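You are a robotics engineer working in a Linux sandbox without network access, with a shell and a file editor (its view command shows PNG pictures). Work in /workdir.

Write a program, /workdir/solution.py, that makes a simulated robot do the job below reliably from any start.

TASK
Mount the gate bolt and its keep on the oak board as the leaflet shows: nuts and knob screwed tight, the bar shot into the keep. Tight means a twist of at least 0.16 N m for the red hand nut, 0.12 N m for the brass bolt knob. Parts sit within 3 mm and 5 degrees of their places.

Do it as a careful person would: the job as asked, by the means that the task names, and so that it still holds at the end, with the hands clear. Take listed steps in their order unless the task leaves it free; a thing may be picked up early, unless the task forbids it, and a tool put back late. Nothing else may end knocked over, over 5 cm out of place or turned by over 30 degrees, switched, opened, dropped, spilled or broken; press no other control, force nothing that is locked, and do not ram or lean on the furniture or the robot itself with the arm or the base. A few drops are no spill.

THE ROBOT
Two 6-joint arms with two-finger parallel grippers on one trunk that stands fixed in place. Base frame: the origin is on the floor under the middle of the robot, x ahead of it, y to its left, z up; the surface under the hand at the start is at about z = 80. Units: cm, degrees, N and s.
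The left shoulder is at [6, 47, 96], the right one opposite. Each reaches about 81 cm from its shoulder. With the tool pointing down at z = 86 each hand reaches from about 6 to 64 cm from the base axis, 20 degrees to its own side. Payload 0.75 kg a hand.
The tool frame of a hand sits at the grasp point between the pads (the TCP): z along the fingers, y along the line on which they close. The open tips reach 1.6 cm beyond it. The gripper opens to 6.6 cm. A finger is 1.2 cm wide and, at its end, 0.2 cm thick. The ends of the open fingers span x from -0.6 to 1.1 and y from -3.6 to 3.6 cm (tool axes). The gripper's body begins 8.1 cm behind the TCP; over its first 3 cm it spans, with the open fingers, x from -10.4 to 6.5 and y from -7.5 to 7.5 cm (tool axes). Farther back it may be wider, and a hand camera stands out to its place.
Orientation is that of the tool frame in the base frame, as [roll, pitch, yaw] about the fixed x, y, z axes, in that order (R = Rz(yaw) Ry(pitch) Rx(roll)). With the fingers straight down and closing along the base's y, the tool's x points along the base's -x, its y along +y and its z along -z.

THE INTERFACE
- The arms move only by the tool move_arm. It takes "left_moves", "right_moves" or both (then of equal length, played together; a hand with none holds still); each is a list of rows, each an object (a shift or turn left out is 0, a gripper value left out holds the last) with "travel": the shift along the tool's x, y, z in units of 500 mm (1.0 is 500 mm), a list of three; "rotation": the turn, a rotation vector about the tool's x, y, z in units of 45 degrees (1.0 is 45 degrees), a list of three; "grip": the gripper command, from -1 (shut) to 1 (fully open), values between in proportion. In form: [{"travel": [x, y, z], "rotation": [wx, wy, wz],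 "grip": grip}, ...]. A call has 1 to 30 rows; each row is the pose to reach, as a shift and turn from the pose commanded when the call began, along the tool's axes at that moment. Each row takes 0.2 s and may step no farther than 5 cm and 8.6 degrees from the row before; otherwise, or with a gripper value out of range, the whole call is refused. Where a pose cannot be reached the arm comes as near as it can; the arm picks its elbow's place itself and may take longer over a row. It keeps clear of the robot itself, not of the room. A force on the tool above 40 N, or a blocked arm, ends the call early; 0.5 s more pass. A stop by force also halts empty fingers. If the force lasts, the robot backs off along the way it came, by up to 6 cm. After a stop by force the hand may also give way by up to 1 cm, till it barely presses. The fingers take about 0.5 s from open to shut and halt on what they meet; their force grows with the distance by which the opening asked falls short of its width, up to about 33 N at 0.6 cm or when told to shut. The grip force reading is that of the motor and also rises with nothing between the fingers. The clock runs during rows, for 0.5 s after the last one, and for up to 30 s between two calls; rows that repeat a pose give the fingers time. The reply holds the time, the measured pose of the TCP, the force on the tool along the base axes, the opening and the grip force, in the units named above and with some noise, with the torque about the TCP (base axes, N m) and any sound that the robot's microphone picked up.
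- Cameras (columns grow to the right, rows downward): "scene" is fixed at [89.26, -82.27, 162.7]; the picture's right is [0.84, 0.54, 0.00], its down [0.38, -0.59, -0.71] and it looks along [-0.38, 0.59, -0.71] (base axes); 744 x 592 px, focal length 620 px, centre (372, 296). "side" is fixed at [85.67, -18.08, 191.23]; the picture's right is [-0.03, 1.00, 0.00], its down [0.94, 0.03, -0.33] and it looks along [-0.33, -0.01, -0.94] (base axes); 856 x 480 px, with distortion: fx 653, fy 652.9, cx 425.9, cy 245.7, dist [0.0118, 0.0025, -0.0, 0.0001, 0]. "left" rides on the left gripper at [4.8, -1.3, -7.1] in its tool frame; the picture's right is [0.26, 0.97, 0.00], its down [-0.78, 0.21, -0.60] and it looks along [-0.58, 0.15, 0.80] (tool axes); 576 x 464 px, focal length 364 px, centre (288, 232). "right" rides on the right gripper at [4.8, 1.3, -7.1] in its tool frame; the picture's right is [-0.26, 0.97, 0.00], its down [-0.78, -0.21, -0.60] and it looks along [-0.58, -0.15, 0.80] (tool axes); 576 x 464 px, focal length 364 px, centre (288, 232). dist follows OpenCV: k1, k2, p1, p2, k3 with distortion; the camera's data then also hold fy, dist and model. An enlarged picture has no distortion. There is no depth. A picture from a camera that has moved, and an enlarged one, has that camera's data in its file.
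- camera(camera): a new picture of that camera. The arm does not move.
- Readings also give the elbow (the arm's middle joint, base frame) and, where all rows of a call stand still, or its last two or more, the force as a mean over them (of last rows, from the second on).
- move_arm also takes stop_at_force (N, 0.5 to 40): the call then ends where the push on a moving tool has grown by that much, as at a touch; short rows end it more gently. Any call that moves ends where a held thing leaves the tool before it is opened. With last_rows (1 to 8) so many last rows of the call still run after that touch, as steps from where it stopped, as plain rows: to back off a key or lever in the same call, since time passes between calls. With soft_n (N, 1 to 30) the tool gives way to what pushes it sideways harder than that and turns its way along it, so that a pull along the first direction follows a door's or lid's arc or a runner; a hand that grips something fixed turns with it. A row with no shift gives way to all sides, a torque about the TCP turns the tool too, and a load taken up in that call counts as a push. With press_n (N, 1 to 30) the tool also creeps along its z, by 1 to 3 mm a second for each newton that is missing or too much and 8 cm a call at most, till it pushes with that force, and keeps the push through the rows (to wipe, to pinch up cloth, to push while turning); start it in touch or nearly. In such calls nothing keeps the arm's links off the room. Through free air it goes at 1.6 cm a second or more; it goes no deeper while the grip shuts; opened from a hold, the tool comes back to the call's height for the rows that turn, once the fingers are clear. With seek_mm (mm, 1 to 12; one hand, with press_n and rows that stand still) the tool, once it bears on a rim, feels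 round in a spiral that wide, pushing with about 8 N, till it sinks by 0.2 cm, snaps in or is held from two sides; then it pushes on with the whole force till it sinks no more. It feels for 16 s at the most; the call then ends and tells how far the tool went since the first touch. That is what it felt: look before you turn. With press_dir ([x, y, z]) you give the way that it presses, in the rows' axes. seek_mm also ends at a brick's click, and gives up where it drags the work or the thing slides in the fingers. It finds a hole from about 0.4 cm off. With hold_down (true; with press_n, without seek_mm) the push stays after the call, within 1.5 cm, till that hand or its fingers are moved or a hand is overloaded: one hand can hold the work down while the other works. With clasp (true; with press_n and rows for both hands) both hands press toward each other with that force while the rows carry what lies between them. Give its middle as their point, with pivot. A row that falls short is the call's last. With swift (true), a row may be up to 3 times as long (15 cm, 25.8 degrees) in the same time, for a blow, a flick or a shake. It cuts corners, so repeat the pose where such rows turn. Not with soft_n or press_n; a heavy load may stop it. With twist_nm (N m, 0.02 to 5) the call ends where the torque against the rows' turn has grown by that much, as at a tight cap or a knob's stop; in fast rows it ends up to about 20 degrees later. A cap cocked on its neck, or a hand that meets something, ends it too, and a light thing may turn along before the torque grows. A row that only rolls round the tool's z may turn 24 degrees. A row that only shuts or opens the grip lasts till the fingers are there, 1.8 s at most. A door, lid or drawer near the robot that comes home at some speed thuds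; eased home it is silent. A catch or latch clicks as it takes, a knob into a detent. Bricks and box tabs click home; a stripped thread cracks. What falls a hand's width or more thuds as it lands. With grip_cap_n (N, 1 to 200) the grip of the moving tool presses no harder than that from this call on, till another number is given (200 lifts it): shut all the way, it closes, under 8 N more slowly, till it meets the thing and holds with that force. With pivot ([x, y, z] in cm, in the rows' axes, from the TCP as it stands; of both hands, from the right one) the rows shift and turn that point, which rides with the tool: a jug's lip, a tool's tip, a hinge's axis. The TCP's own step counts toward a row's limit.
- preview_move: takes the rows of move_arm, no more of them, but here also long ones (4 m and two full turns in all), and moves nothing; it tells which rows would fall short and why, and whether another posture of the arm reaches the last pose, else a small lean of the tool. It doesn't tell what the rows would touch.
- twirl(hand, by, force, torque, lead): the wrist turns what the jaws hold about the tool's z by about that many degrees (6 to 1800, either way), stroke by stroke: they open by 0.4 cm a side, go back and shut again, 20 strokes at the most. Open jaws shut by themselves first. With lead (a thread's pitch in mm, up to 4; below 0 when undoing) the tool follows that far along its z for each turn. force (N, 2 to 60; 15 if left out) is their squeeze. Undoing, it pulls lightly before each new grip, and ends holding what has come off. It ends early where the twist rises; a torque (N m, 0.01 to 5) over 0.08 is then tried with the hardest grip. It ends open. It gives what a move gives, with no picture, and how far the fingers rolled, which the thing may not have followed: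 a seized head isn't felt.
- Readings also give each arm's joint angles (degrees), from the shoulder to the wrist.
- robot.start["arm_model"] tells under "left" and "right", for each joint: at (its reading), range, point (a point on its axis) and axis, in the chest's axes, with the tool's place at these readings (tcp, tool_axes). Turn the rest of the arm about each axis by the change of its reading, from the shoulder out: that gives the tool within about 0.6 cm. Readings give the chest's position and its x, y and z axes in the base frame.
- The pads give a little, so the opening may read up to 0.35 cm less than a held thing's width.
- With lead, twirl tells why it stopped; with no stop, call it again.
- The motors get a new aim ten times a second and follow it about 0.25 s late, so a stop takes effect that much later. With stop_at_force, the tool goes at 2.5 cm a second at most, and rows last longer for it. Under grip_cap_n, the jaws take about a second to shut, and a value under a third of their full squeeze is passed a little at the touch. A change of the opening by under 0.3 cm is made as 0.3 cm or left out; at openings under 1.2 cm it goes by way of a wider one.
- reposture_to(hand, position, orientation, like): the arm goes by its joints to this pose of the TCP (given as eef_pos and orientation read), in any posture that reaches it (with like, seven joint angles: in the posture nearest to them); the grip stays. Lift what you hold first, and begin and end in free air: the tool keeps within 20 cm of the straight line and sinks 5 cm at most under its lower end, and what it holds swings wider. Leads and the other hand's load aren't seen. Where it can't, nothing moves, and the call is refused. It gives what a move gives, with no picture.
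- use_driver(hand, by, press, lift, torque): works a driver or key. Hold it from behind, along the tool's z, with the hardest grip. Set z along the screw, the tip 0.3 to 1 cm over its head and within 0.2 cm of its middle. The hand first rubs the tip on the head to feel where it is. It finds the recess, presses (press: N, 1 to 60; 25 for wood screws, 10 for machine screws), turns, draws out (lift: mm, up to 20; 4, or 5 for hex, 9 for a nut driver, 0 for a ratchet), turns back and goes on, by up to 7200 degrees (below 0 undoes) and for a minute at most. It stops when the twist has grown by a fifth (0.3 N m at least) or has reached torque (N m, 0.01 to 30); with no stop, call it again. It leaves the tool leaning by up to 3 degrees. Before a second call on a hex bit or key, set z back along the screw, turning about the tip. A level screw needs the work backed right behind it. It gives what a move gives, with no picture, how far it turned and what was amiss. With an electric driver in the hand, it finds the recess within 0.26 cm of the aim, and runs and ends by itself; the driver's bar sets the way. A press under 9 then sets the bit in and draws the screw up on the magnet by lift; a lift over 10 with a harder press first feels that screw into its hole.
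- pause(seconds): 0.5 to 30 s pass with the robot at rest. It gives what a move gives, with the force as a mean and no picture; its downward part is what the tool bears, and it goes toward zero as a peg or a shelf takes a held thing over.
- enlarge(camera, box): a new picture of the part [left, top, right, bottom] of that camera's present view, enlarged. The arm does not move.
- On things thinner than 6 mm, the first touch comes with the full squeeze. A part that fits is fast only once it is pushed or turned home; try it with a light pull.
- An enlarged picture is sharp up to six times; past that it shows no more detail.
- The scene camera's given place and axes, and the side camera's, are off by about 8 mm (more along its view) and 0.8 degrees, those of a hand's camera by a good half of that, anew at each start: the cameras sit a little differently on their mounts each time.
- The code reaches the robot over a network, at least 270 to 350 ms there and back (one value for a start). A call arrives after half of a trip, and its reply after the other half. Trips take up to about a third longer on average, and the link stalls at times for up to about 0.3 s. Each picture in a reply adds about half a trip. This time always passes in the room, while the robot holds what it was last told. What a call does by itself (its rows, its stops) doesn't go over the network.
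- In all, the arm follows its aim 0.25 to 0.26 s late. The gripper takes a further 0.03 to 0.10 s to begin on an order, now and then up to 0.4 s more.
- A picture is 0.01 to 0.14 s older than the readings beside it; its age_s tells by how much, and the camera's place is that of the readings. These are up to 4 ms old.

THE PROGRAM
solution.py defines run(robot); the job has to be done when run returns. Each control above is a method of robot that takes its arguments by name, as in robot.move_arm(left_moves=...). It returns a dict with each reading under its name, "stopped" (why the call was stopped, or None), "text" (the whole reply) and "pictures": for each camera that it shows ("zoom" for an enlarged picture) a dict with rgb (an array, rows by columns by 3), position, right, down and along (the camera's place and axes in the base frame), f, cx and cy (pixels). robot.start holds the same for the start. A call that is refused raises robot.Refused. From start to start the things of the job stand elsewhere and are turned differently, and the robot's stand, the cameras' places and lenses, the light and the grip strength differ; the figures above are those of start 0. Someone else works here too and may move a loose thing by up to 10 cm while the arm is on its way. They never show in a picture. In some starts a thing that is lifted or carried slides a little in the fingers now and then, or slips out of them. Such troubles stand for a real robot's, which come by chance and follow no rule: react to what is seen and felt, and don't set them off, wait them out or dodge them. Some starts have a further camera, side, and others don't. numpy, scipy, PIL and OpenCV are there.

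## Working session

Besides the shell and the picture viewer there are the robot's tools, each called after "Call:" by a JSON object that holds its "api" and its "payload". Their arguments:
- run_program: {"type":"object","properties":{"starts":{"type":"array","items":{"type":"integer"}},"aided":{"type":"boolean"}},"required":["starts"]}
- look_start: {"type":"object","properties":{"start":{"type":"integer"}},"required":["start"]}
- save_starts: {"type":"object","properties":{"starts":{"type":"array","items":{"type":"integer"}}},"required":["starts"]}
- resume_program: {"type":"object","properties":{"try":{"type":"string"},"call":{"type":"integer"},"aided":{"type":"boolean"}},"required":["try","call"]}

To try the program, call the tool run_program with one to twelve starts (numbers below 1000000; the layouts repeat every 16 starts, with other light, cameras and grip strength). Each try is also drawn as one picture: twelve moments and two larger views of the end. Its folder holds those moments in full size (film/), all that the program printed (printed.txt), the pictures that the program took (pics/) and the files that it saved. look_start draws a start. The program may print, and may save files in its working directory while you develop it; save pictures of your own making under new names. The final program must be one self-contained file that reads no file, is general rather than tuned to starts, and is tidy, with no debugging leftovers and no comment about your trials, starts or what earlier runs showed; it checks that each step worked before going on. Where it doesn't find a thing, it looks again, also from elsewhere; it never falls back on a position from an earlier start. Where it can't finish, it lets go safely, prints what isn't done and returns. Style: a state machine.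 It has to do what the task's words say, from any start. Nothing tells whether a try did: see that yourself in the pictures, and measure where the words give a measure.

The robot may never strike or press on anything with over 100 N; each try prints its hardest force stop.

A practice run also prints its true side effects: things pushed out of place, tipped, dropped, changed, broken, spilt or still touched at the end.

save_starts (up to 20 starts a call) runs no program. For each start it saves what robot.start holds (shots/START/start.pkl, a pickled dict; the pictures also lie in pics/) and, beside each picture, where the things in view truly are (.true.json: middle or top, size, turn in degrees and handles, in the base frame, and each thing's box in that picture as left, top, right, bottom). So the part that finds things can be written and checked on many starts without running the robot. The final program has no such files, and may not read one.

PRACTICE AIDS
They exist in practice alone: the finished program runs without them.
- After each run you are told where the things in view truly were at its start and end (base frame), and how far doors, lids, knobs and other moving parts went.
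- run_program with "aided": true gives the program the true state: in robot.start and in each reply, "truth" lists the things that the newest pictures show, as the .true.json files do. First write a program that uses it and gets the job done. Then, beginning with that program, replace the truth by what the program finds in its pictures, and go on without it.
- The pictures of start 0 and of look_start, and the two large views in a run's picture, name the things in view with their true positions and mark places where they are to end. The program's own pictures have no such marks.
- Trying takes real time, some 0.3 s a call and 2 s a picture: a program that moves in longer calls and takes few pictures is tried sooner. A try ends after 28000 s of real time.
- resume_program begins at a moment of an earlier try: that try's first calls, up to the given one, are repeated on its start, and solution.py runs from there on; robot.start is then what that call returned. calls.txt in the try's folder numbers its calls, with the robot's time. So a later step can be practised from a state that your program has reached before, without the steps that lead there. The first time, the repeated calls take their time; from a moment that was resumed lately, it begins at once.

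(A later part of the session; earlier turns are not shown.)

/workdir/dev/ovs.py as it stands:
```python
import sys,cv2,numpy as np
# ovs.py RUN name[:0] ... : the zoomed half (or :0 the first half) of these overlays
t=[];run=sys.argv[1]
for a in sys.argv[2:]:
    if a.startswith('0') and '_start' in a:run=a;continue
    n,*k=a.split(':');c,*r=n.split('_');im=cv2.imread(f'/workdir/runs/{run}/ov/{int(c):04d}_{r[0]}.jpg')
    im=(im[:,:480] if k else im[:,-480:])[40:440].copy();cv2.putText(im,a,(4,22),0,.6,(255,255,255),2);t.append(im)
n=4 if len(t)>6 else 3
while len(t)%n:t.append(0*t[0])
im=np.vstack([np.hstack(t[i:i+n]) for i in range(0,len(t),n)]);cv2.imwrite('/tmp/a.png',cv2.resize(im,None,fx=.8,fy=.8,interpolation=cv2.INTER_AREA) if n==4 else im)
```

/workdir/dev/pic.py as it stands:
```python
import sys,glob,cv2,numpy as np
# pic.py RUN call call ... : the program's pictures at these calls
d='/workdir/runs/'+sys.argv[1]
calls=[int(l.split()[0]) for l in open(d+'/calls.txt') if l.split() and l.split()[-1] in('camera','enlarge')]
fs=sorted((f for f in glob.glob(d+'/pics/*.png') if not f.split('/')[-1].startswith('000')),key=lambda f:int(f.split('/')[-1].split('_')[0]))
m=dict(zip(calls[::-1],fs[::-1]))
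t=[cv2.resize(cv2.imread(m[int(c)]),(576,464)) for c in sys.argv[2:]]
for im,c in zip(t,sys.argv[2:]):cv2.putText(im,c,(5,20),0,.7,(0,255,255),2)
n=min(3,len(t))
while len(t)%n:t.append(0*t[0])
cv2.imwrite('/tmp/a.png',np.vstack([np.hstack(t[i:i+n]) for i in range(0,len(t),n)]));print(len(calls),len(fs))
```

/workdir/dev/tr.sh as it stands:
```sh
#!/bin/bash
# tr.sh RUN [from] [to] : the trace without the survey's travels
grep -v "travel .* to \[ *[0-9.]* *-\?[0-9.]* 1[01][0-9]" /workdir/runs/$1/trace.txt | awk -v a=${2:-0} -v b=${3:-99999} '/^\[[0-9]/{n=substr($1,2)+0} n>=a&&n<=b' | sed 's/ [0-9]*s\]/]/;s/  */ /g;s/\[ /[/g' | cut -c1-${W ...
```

```bash
cd /workdir && dev/tr.sh 038_start61 470 530 | cut -c1-260
```

```text
[471] settle 0.051 miss [-0.04 0.04 0.04 -0. -0.12 -0.11]
[474] close_in miss [0.06 0.19 -0.01 0.25 -0.34 0.04] w1.25
[474] grasp share 0.78 d[0.44 0.02 0.27] [-0.07 0.7 -0.08] w1.25
[476] sight_held share 0.65 d[-0.27 0.01 0.03] [-0.02 0.2 -0.11] w1.25 nominal [-0.97 -0.01 1.56]
[476] ===== RELAY bar cpu 73
[477] travel left to [39.05 2.23 86.76] lean 10 miss [-0.08 -0.03 -0.02] q [51. 41. 65. 7. 66. -43.]
[478] sight_held share 0.85 d[-0.03 0. -0.05] [0. -0.82 0.04] w1.25 nominal [-0.99 -0. 1.61]
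[482] ===== PLAN bar cpu 73
[482] fetch right mount cost 2.9 thing [39.24 0.94 82.58] z[-0. 0. 1.] yaw88.3 spot None
[482] ===== PICK bar cpu 73
[484] travel right to [39.17 -0.75 89.41] lean 20 miss [-0.08 0.25 0.73] q [50. 37. 70. 14. 58. 136.]
[485] identify bar share 0.84 d[-0.7 0.02 -0.22] [0.09 0.29 0.74]
[493] settle 0.109 miss [-0.04 -0.04 0.39 0.15 -0.09 0.1 ]
[496] close_in miss [0.07 -0.06 0.18 0.04 -0.18 -0.34] w1.28
[496] grasp share 0.68 d[-0.01 0. 0.2 ] [0.03 -1.56 -0.17] w1.28
[498] sight_held share 0.74 d[0.05 -0.01 -0.04] [0.04 0.16 -0.1 ] w1.28 nominal [-0.08 0.01 0.86]
[498] ===== INSERT bar cpu 74
[499] travel right to [36.74 -16.38 91.58] lean 21 miss [-0.05 -0.19 -0.49] q [38. 11. 106. 21. 50. 119.]
[501] sight_oak share 0.72 d[-0.07 0.13 -0.04] [0.05 0.43 -0.72] [43.49 -24.38 83.68] z[-0. -0. 1.] yaw-93.6
[503] sight_held share 0.77 d[0. 0.01 -0.02] [-0.02 -0.11 -0.08] w1.28 nominal [-0.1 0.01 0.89]
[505] sight_held share 0.72 d[0.01 0.01 -0.02] [-0.08 -0.08 -0.17] w1.28 nominal [-0.11 0.01 0.9 ]
[506] align_scene share 0.48 d[-0.34 -1.05 0. ] [-0. -0.01 0.49] [0.1, 0.11, 0.14, 0.15, 0.19, 0.19, 0.48, 0.48, 0.48]
[508] watch_bar share 0.44 d[-1.2 0.01 0. ] [-0. -0.01 -0.06] | share 0.74 d[0. 0.15 0. ] [-0. -0. -0.32] [0.74, 0.33, 0.74] rel [-17.04 0.23 0.74] z[-0. 0. 1.] yaw-0.2
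[511] settle 0.027 miss [-0. -0.19 0.03 0.45 -0.16 0.18]
[513] watch_bar share 0.40 d[-0. -0. 0.] [-0. -0.01 0.03] | share 0.60 d[-0.01 -0.05 -0. ] [-0. -0. -0.35] [0.6, 0.4, 0.17] rel [-15.45 0.08 1.07] z[-0. 0. 1.] yaw-0.6
[513] feed None gate -16.50 x -15.45
[515] watch_bar share 0.32 d[-1.2 -0.01 0. ] [-0. -0.01 0.13] | [] rel [-13.54 0.07 1.09] z[-0. -0. 1.] yaw-0.1
[515] PRINT bar, insert: the fixed camera does not show the oak board
[515] ===== RECOVER bar cpu 79
[520] STOP stopped in row 11 (right hand): the held thing left the tool; the commanded pose is now the measured one
[520] TEXT heard: thud, thud, thud
[520] travel right to [40.83 -6.88 85.43] lean 20 miss [0.29 -0.15 -1.22] q [57. 40. 69. -21. 72. -82.]
[520] PRINT bar, recover: the right arm stopped in row 11 (right hand): the held thing left the tool; the commanded pose is now the measured one
[520] ===== RECOVER bar cpu 79
[524] ===== SURVEY bar cpu 79
```

View /workdir/runs/038_start61/film.png

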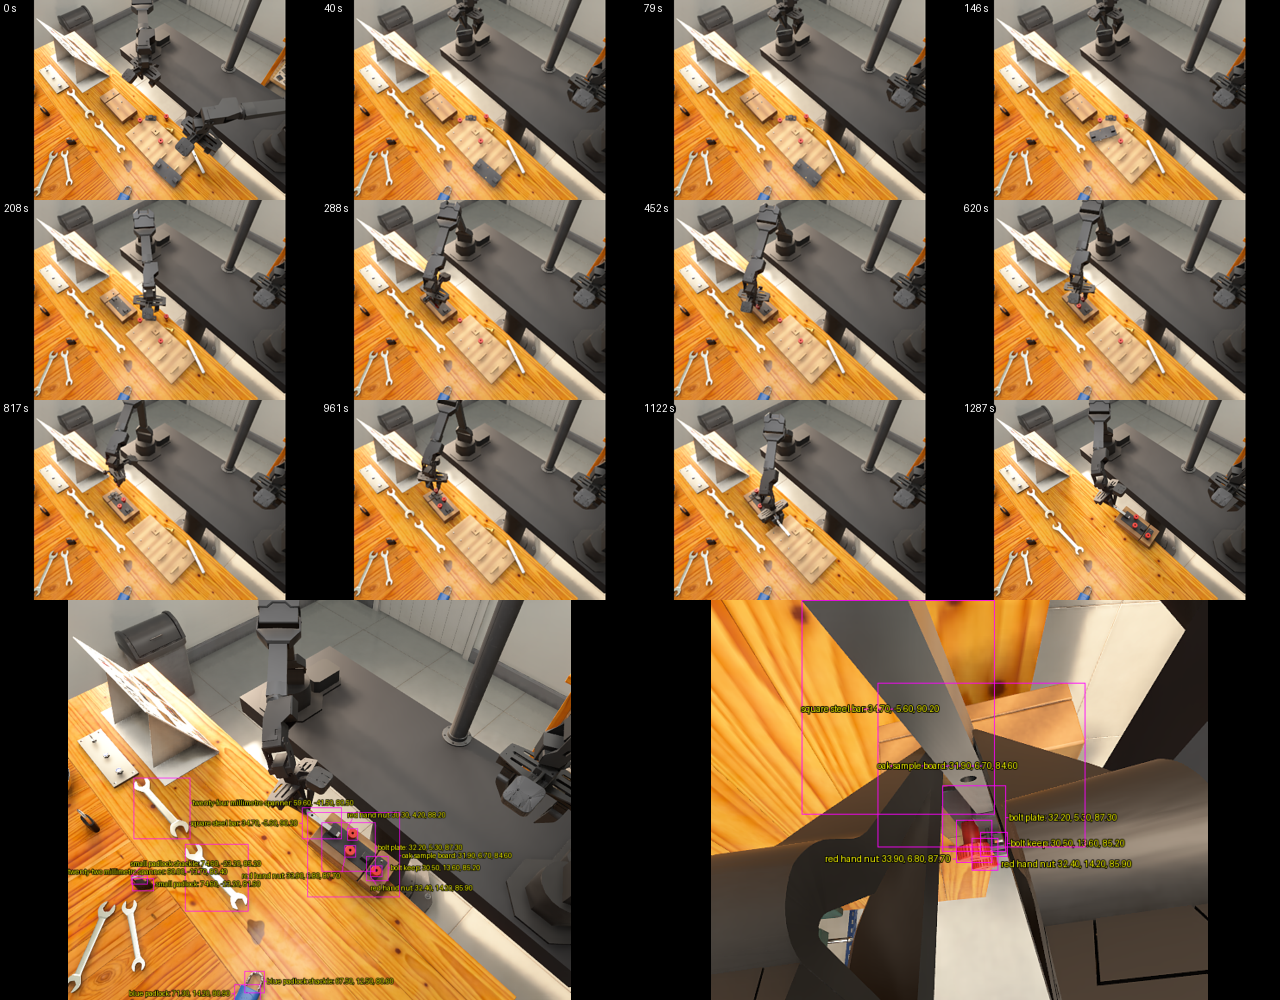

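```bash
cd /workdir && ls runs/038_start61/ov | tail -30 | tr '\n' ' '; python dev/ovs.py 038_start61 506_scene 508_sceneoak 513_sceneoak 515_sceneoak; for r in runs/03[78]_start*; do echo $r $(grep -h "align_scene\|watch_bar" $r/trace.txt | sed -E 's/.*(align_scene|watch_bar) share ([0-9.]+).*/\2/' | tr '\n' ' '); done
```

```text
0417_oak.jpg 0417_refit.jpg 0426_oak.jpg 0426_refit.jpg 0434_oak.jpg 0434_refit.jpg 0442_oak.jpg 0442_refit.jpg 0452_oak.jpg 0452_refit.jpg 0466_first.jpg 0474_grasp.jpg 0476_held.jpg 0478_held.jpg 0485_first.jpg 0496_grasp.jpg 0498_held.jpg 0501_oak.jpg 0503_held.jpg 0505_held.jpg 0506_scene.jpg 0508_scenebar.jpg 0508_sceneoak.jpg 0513_scenebar.jpg 0513_sceneoak.jpg 0515_sceneoak.jpg 0568_first.jpg 0578_grasp.jpg 0580_held.jpg 0583_oak.jpg runs/037_start49 0.68 0.68 0.67 0.67 0.68 0.69 0.69 0.62 0.64 0.66 0.54 0.49 0.50
runs/037_start50 0.70 0.69 0.70 0.70 0.70 0.70 0.69 0.71 0.70 0.71 0.69 0.69 0.69
runs/037_start51 0.66 0.66 0.66 0.66 0.66 0.66 0.66 0.65 0.66 0.66 0.66 0.66 0.66 0.64 0.66 0.64 0.66 0.64 0.66 0.66 0.66 0.65 0.67 0.67
runs/037_start52
runs/037_start54 0.66 0.66 0.66 0.67 0.67 0.67 0.66 0.55 0.53 0.48 0.53 0.58 0.58
runs/037_start56
runs/037_start57
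runs/037_start58 0.70 0.70 0.70 0.69 0.69 0.68 0.68 0.69 0.68 0.68 0.67 0.68 0.68
runs/038_start48 0.57 0.57 0.57 0.57 0.58 0.59 0.59 0.53 0.53 0.53 0.50 0.54 0.54 0.53 0.53 0.54 0.54 0.54 0.53 0.54 0.54 0.54 0.53 0.57 0.56
runs/038_start53 0.64 0.63 0.64 0.63 0.63 0.64 0.64 0.63 0.66 0.63 0.62 0.63 0.63
runs/038_start55 0.60 0.60 0.60 0.59 0.59 0.61 0.61 0.61 0.61 0.60 0.60 0.60
runs/038_start59 0.71 0.71 0.70 0.70 0.70 0.70 0.69 0.71 0.71 0.70 0.70 0.69 0.70 0.69 0.71 0.68 0.71 0.71 0.71 0.70
runs/038_start60 0.43 0.43 0.43 0.43 0.44 0.45 0.45 0.43 0.43 0.44 0.44 0.42 0.41
runs/038_start61 0.48 0.44 0.40 0.32
runs/038_start62
runs/038_start63 0.65 0.64 0.63 0.64 0.65 0.64 0.63 0.68 0.69 0.68 0.67 0.67 0.67
```

View /tmp/a.png

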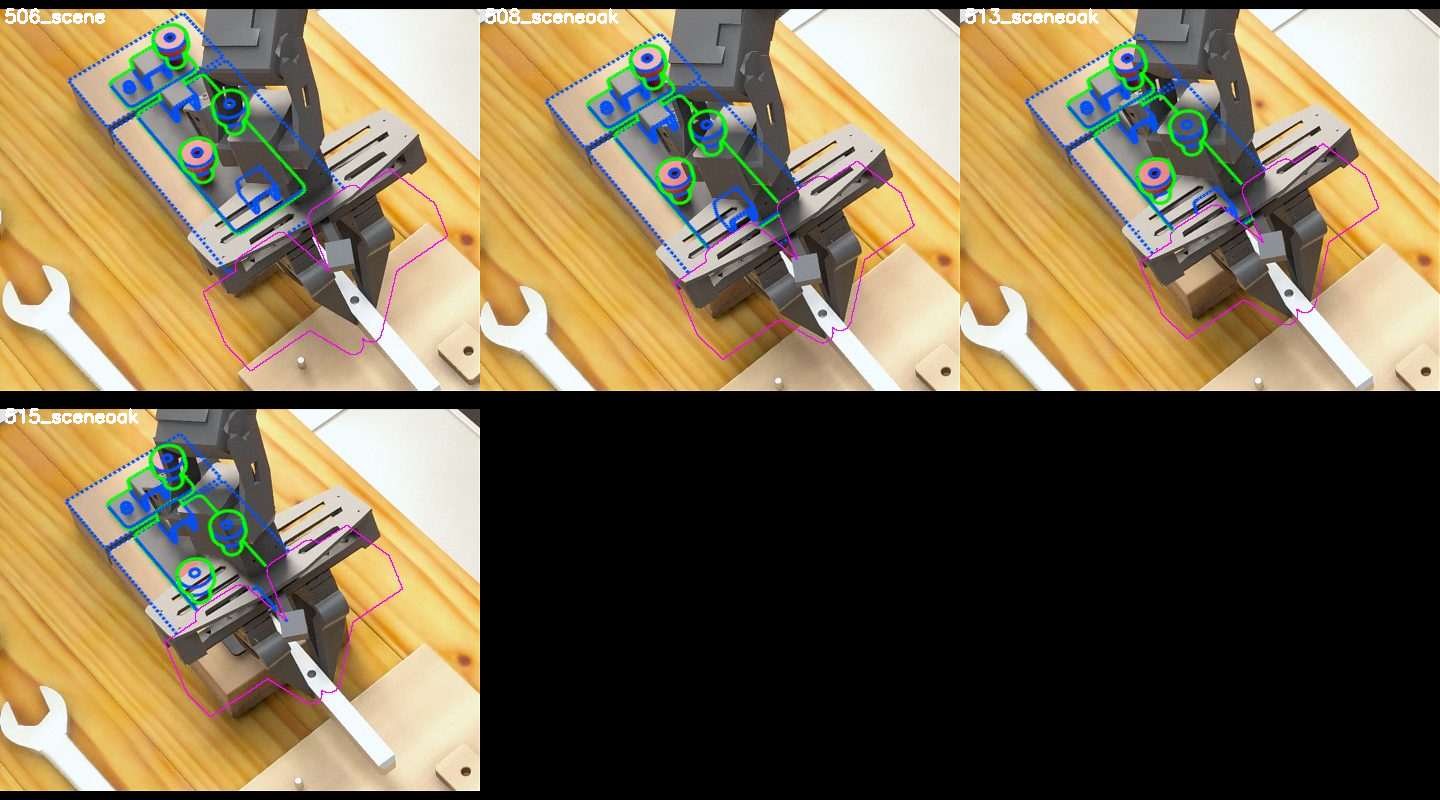

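```bash
cd /workdir && cat dev/src/10_geo.py | sed -n 60,160p; grep -n "def hand_balls" -A32 dev/src/20_shape.py; cat dev/raw.py
```

```text
    return pose(None, np.ravel(p))


def turn(vector):
    return pose(rot(vector))


def inv(T):
    return pose(T[:3, :3].T, -T[:3, :3].T @ T[:3, 3])


def apply(T, P):
    return np.asarray(P, float) @ T[:3, :3].T + T[:3, 3]


def nudged(T, x):
    return T @ pose(rot(x[3:]), x[:3])


def difference(A, B):
    """The shift and the turn from pose B to pose A, along the base axes."""
    return np.r_[A[:3, 3] - B[:3, 3], rotvec(A[:3, :3] @ B[:3, :3].T)]


def between(A, B, t):
    d = difference(B, A) * t
    return pose(rot(d[3:]) @ A[:3, :3], A[:3, 3] + d[:3])


def flat(T, like):
    """The pose T with the height and the tilt of another."""
    D = inv(like) @ T
    return like @ pose(rot(angle_about(Z, X, D[:3, 0]) * Z), D[:3, 3] * [1, 1, 0])


def squared_up(columns):
    u, _, v = np.linalg.svd(np.stack(columns, 1))
    return u @ v


DOWN = turn(180 * Y)


def pointing_down(p, yaw=0.0):
    """A tool pose with the fingers down; at yaw 0 the hand's camera looks away from the robot."""
    return pose(rot(yaw * Z), p) @ DOWN


class View:
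    """A picture and the pose of the camera that took it."""

    def __init__(self, picture):
        self.rgb = picture["rgb"]
        self.given = pose(squared_up([picture[k] for k in ("right", "down", "along")]), picture["position"])
        self.T = self.given
        self.f, self.c = picture["f"], np.array([picture["cx"], picture["cy"]]) - 0.5
        self.size = np.array(self.rgb.shape[1::-1])
        self.covered = np.zeros(self.rgb.shape[:2], bool)
        self.colours = {}

    def sample(self, uv, blur=0.7):
        """The picture's colours at a grid of points, blurred by that many pixels."""
        low = np.clip(uv.min((0, 1)) - 3 * blur - 2, 0, self.size - 2).astype(int)
        high = np.clip(uv.max((0, 1)) + 3 * blur + 3, low + 2, self.size).astype(int)
        patch = cv2.GaussianBlur(self.rgb[low[1]:high[1], low[0]:high[0]].astype("f4"), (0, 0), blur)
        return cv2.remap(patch, (uv - low).astype("f4"), None, cv2.INTER_LINEAR, borderMode=cv2.BORDER_REPLICATE)

    def depth(self, P):
        return (np.asarray(P, float) - self.T[:3, 3]) @ self.T[:3, 2]

    def project(self, P):
        Q = (np.asarray(P, float) - self.T[:3, 3]) @ self.T[:3, :3]
        return Q[..., :2] / np.maximum(Q[..., 2:], 1e-3) * self.f + self.c

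    def shows(self, P):
        uv = self.project(P)
        ij = np.clip(np.round(uv), 0, self.size - 1).astype(int)
        within = (self.depth(P) > 2) & (uv > 2).all(-1) & (uv < self.size - 3).all(-1)
        return within & ~self.covered[ij[..., 1], ij[..., 0]]

    def rays(self, uv):
        xy = (np.asarray(uv, float) - self.c) / self.f
        return np.concatenate([xy, np.ones_like(xy[..., :1])], -1) @ self.T[:3, :3].T

    def on_level(self, uv, z):
        d = self.rays(uv)
        return self.T[:3, 3] + d * ((z - self.T[2, 3]) / np.minimum(d[..., 2:], -1e-3))

    def cover(self, P, margin=0):
        """Marks the hull of these points as hiding what lies behind it."""
        P = np.asarray(P, float)
        uv = self.project(P[self.depth(P) > 0.5])
        if len(uv) > 2:
            mask = np.zeros(self.covered.shape, "u1")
            hull = cv2.convexHull(np.clip(uv, -20000, 20000).astype("i4"))
            cv2.fillConvexPoly(mask, hull, 1)
            if margin >= 1:
                cv2.polylines(mask, [hull], True, 1, int(2 * margin))
            self.covered |= mask > 0
337:def hand_balls(opening, sign, lengths=(0.45, 1.1, 2, 3.2, 4.5, 6)):
338-    """The hand's bulk as balls (x, y, z, radius) in the tool's frame."""
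339-    balls = [[*p, 0] for side in (-1, 1) for length in lengths for p in finger_corners(side, opening, length)]
340-    for side in (-1, 1):
341-        balls += [[0, side * (opening / 2 + 2.2), -6.5, 2.2], [0, side * 2.8, -9.3, 2.7],
342-                  [-0.5, side * 5.7, -9.3, 2.2], [0.5, side * 5.7, -9.3, 2.2], [-8.3, side * 0.8, -10.4, 2.9]]
343-    return np.array(balls + [[-4.5, 0, -11.3, 2.9], [5.5, -1.3 * sign, -7.9, 1.6], [0, 0, -13, 3.7], [0, 0, -17, 3.5]])
344-
345-
346-def placed(T, balls):
347-    return np.c_[apply(T, balls[:, :3]), balls[:, 3]]
348-
349-
350-def apart(a, b):
351-    """How far each of the balls a is from the nearest of the balls b."""
352-    return (np.linalg.norm(a[:, None, :3] - b[:, :3], axis=2) - b[:, 3]).min(1) - a[:, 3]
import sys;sys.path.insert(0,'/workdir/dev')
import glob,json,functools
from dev import *
@functools.cache
def files(run):
    d='/workdir/runs/'+run
    calls=[int(l.split()[0]) for l in open(d+'/calls.txt') if l.split() and l.split()[-1] in('camera','enlarge')]
    fs=sorted((f for f in glob.glob(d+'/pics/*.png') if not f.split('/')[-1].startswith('000')),key=lambda f:int(f.split('/')[-1].split('_')[0]))
    return dict(zip(calls[::-1],fs[::-1]))
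def job_at(run,call):
    n=max(c for c in (int(f.split('/')[-1].split('.')[0]) for f in glob.glob(f'/workdir/runs/{run}/snap/*')) if c<=call)
    j=unsnap(f'/workdir/runs/{run}/snap/{n}.pkl.gz',None);j.bench.__dict__.setdefault('refuted',[]);return j
def raw(run,call,job=None,width=None):
    """the view at that call, with its pose as the program had it"""
    f=files(run)[call];p=json.load(open(f[:-4]+'.json'));p['rgb']=cv2.imread(f)[...,::-1].copy();v=View(p)
    job=job or job_at(run,call)
    for l in open(f'/workdir/runs/{run}/moves.txt'):
        if int(l.split()[0])<call:
            job.hands.arms[l.split()[2]=='l'].width=float(l.split(' w')[1].split()[0])
    best=None
    for a in job.hands.arms:
        T=v.given@inv(a.given_mount);q=a.chain.solve(T,-5)
        if q is not None and (best is None or abs(q[0]-45)<best[0]):best=(abs(q[0]-45),a,a.chain.polished(T,q))
    if best is None:return v
    return v
def pose_view(v,a):
    T=v.given@inv(a.given_mount);a.read=a.chain.polished(T,a.chain.solve(T,-5))
    v.T,v.arm,v.read,v.width=a.T@a.mount,a,a.read,a.width;a.mask_fingers(v);return v
def sheet(ims,n=4,out='/tmp/a.png'):
    ims=list(ims)
    while len(ims)%n:ims.append(0*ims[0])
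    cv2.imwrite(out,np.vstack([np.hstack(ims[i:i+n]) for i in range(0,len(ims),n)])[...,::-1])
```

```bash
cd /workdir && dev/tr.sh 038_start62 590 700 | cut -c1-230
```

```text
[591] ===== PLAN bar cpu 112
[591] fetch right mount cost 0.6 thing [38.99 -6.12 82.21] z[-0. 0. 1.] yaw151.0 spot None
[591] ===== PICK bar cpu 112
[593] travel right to [38.22 -5.67 89.51] lean 0 miss [0.33 0.21 0.86] q [52. 39. 65. -0. 78. 81.]
[594] identify bar share 0.67 d[-2.02 0.88 -1.32] [0.1 1.28 -1.06]
[594] ===== PLAN bar cpu 112
[594] fetch right give cost 15.7 thing [40.33 -7.88 80.91] z[0.5 0.87 -0. ] yaw150.0 spot [38. -4. 82.4]
[594] ===== PICK bar cpu 116
[595] travel right to [42.37 -9.02 88.22] lean 2 miss [-0.07 0.17 0.49] q [47. 40. 65. -1. 76. 77.]
[596] identify bar share 0.58 d[-0.36 0.36 0.07] [0.06 -0.25 1.3 ]
[601] settle 0.071 miss [0.01 0.07 0.05 0.09 -0.24 0.14]
[603] close_in miss [0.01 0.07 0.16 -0.02 -0.04 -0.03] w1.26
[603] grasp share 0.48 d[-0.08 0.23 0.03] [0.04 -0.2 1.71] w1.26
[605] sight_held share 0.53 d[-0.06 0.01 0.02] [-0. -0.37 -0.64] w1.26 nominal [2.46 0.01 1.08]
[605] ===== RELAY bar cpu 117
[606] travel right to [39.59 -5.89 86.45] lean 1 miss [0.06 -0.02 -0.02] q [51. 41. 65. 1. 74. 100.]
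[607] sight_held share 0.54 d[-0.03 -0.01 0.01] [-0. -0.27 -0.5 ] w1.26 nominal [1.89 0.01 1.07]
[611] ===== PLAN bar cpu 117
[611] fetch left give cost 11.0 thing [38.07 -3.87 82.42] z[0.77 0.64 0.01] yaw129.8 spot None
[611] ===== PICK bar cpu 121
[613] travel left to [35.66 -1.07 89.61] lean 14 miss [0.34 -0.14 0.45] q [59. 37. 68. -3. 62. 11.]
[614] identify bar share 0.77 d[1.93 -0.03 -0.44] [-0.06 -1.42 -6.07]
[614] ===== PLAN bar cpu 121
[614] fetch left give cost 11.2 thing [36.5 -2.67 82.39] z[0.78 0.62 0.01] yaw128.4 spot None
[614] ===== PICK bar cpu 125
[615] travel left to [33.69 0.76 89.15] lean 20 miss [0.06 -0.02 0.05] q [60. 28. 84. -5. 48. 11.]
[616] identify bar share 0.85 d[1.12 -0.11 -0.04] [-0.09 -0.17 -1.64]
[621] settle 0.091 miss [0.03 -0.06 0.07 -0.29 -0.09 0.12]
[624] close_in miss [-0.01 -0.06 0.02 -0.21 -0.16 -0.22] w1.26
[624] grasp share 0.80 d[-0.13 -0.19 0.01] [-0.01 -0.09 -0.9 ] w1.26
[626] sight_held share 0.56 d[-1.55 0.37 0.09] [0.12 0.56 2.08] w1.26 nominal [-2.96 0.08 1.84]
[626] ===== HAND_OVER bar cpu 126
[627] travel left to [36.5 -4. 91. ] lean 35 miss [-0.07 -0.08 -0.1 ] q [52. 34. 76. 29. 45. -129.]
[628] sight_held share 0.75 d[0.07 -0.03 0.09] [0.25 0.93 1.41] w1.26 nominal [-2.89 0.09 1.85]
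[629] travel right to [34.93 -11.73 94.04] lean 56 miss [0.06 0.24 0.03] q [29. 18. 107. 66. 64. -33.]
[632] travel left to [36.5 4. 91. ] lean 45 miss [0.04 0.02 0.08] q [40. 31. 86. 51. 61. -55.]
[633] sight_held share 0.72 d[-0.3 -0.19 -0.03] [0.11 -0.25 0.72] w1.26 nominal [-3.3 0.03 1.74]
[634] travel right to [31.44 -1.55 95.31] lean 60 miss [0.03 0.2 0.66] q [79. 24. 98. -71. 58. -0.]
[638] travel left to [36.5 4. 91. ] lean 75 miss [0.13 0.11 -0.26] q [49. 23. 123. 157. 43. 43.]
[639] sight_held share 0.72 d[0.32 0.05 0.02] [0.16 0.91 -0.46] w1.26 nominal [-2.65 0.05 1.77]
[640] travel right to [39.66 -3.54 88.85] lean 82 miss [0.13 0.07 0.88] q [31. 57. 65. 79. 91. -93.]
[641] PRINT bar, hand_over: the bar's hole is not seen
[641] ===== RECOVER bar cpu 127
[646] travel left to [52.81 3.91 94.54] lean 73 miss [0.07 -0.15 0.33] q [30. 38. 84. 99. 44. 61.]
[647] sight_held share 0.74 d[0.31 0.04 -0.04] [0.15 -0.52 -0.35] w1.26 nominal [-2.36 0.04 1.64]
[652] ===== SURVEY bar cpu 127
[693] measure_joints [647, 732] [array([-0.42, -0.21, 0.12, 1.17, 0.09, -4.33]), array([1.17, 0.31, 0.05, -4.22, 1.15, 0.68])]
[693] survey missed ['bar'] oak [43.6 -30.31 83.59] z[0. -0. 1.] yaw-90.0 
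 knob [34.25 -8.63 81.35] z[-0.99 -0.11 0.01] yaw-173.6
[693] ===== PLAN bar cpu 153
[693] fetch None
[693] PRINT bar, plan: the bar is not found
[693] ===== RECOVER bar cpu 153
[697] ===== SURVEY bar cpu 153
```

```bash
cd /workdir && ls runs/038_start62/ov | tail -22 | tr '\n' ' '; python dev/ovs.py 038_start62 594_first 596_first 605_held 616_first 626_held 628_held 633_held 639_held 647_held; cp /tmp/a.png /tmp/b.png; python dev/pic.py 038_start62 630 631 635 636 637 641; sed -n 625,645p runs/038_start62/calls.txt
```

```text
0547_refit.jpg 0555_oak.jpg 0555_refit.jpg 0564_oak.jpg 0564_refit.jpg 0574_first.jpg 0582_grasp.jpg 0584_held.jpg 0586_held.jpg 0594_first.jpg 0596_first.jpg 0603_grasp.jpg 0605_held.jpg 0607_held.jpg 0614_first.jpg 0616_first.jpg 0624_grasp.jpg 0626_held.jpg 0628_held.jpg 0633_held.jpg 0639_held.jpg 0647_held.jpg 625 1329.5 s move_arm
626 1329.8 s enlarge
627 1335.7 s move_arm
628 1336.0 s enlarge
629 1340.2 s move_arm
630 1340.5 s enlarge
631 1344.9 s move_arm
632 1349.5 s move_arm
633 1349.9 s enlarge
634 1355.7 s move_arm
635 1356.0 s enlarge
636 1362.1 s move_arm
637 1369.0 s move_arm
638 1370.4 s move_arm
639 1370.8 s enlarge
640 1377.1 s move_arm
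641 1377.4 s enlarge
642 1378.6 s move_arm
643 1380.7 s move_arm
644 1386.7 s move_arm
645 1388.6 s move_armTraceback (most recent call last):
  File "/workdir/dev/pic.py", line 7, in <module>
    t=[cv2.resize(cv2.imread(m[int(c)]),(576,464)) for c in sys.argv[2:]]
                             ~^^^^^^^^
KeyError: 631
```

View /tmp/b.png

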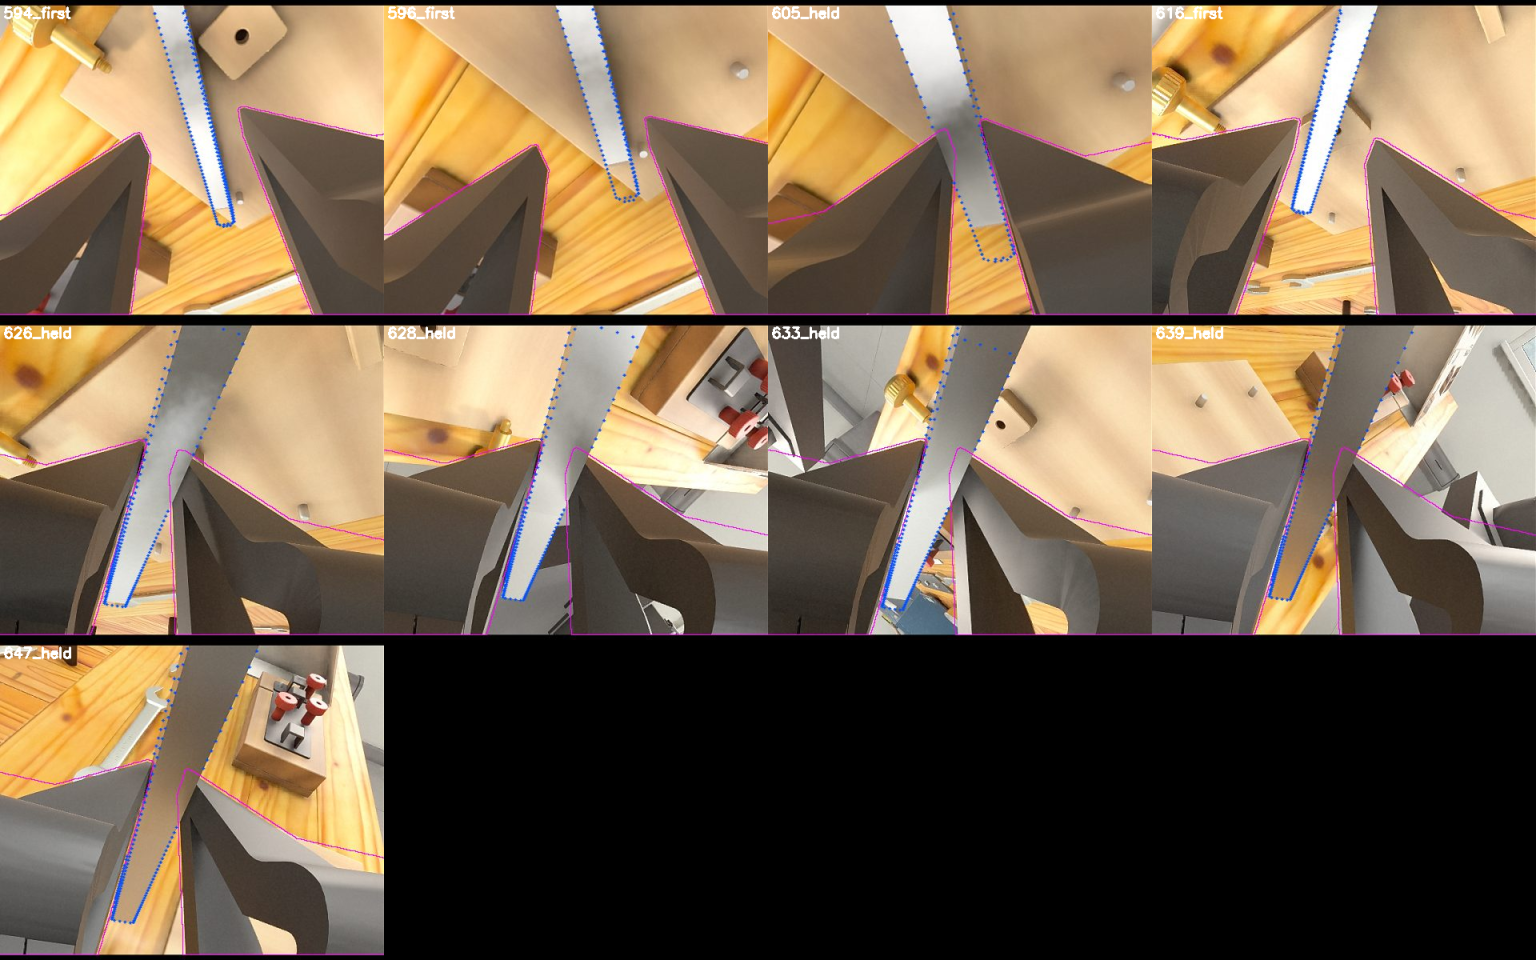

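View /tmp/a.png

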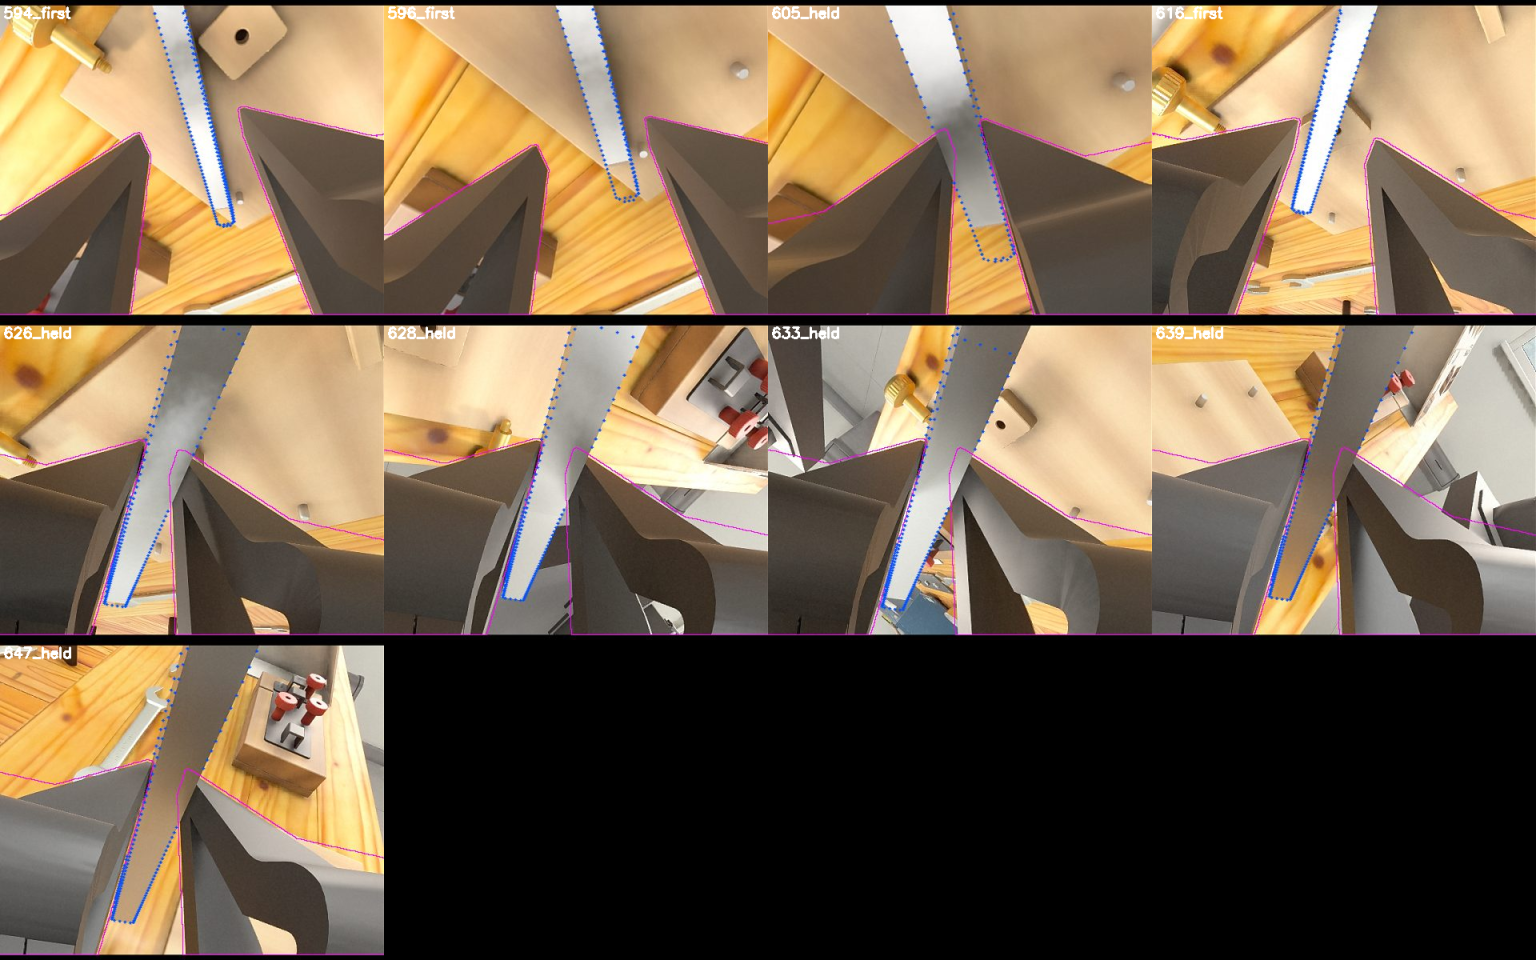

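```bash
cd /workdir && python dev/pic.py 038_start62 630 635 641 574 584 586; dev/tr.sh 038_start62 570 591 | cut -c1-230
```

```text
226 226
[571] PRINT nut 3: done
[571] ===== PLAN nut 3 cpu 111
[571] fetch left mount cost 7.6 thing [49.2 2.18 81.5 ] z[-0. -0.01 1. ] yaw91.3 spot [39. -6. 82.4]
[571] ===== PICK bar cpu 111
[573] travel left to [49.1 6.56 88.27] lean 27 miss [0.36 0.05 0.69] q [36. 42. 65. 25. 59. -63.]
[574] identify bar share 0.84 d[-0.84 0.01 -0.77] [-0.06 2.41 -1.11]
[579] settle 0.052 miss [0.05 0.01 0.07 0.11 -0.4 0.08]
[582] close_in miss [-0.02 0.12 -0.24 0.31 -0.04 0.09] w1.26
[582] grasp share 0.75 d[0.35 0.04 0.19] [-0.03 0.13 -0.07] w1.26
[584] sight_held share 0.61 d[0.37 -0.06 -0.14] [0.22 -0.71 0.38] w1.26 nominal [-0.79 0.06 2.14]
[584] ===== RELAY bar cpu 111
[585] travel left to [37.46 -5.21 86.88] lean 29 miss [-0.09 0.18 -0.87] q [64. 41. 67. -22. 49. 46.]
[586] sight_held share 0.61 d[-0.46 -0.05 0.32] [0.22 -0.1 0.37] w1.26 nominal [-0.75 0.05 2.09]
[591] ===== PLAN bar cpu 112
[591] fetch right mount cost 0.6 thing [38.99 -6.12 82.21] z[-0. 0. 1.] yaw151.0 spot None
[591] ===== PICK bar cpu 112
```

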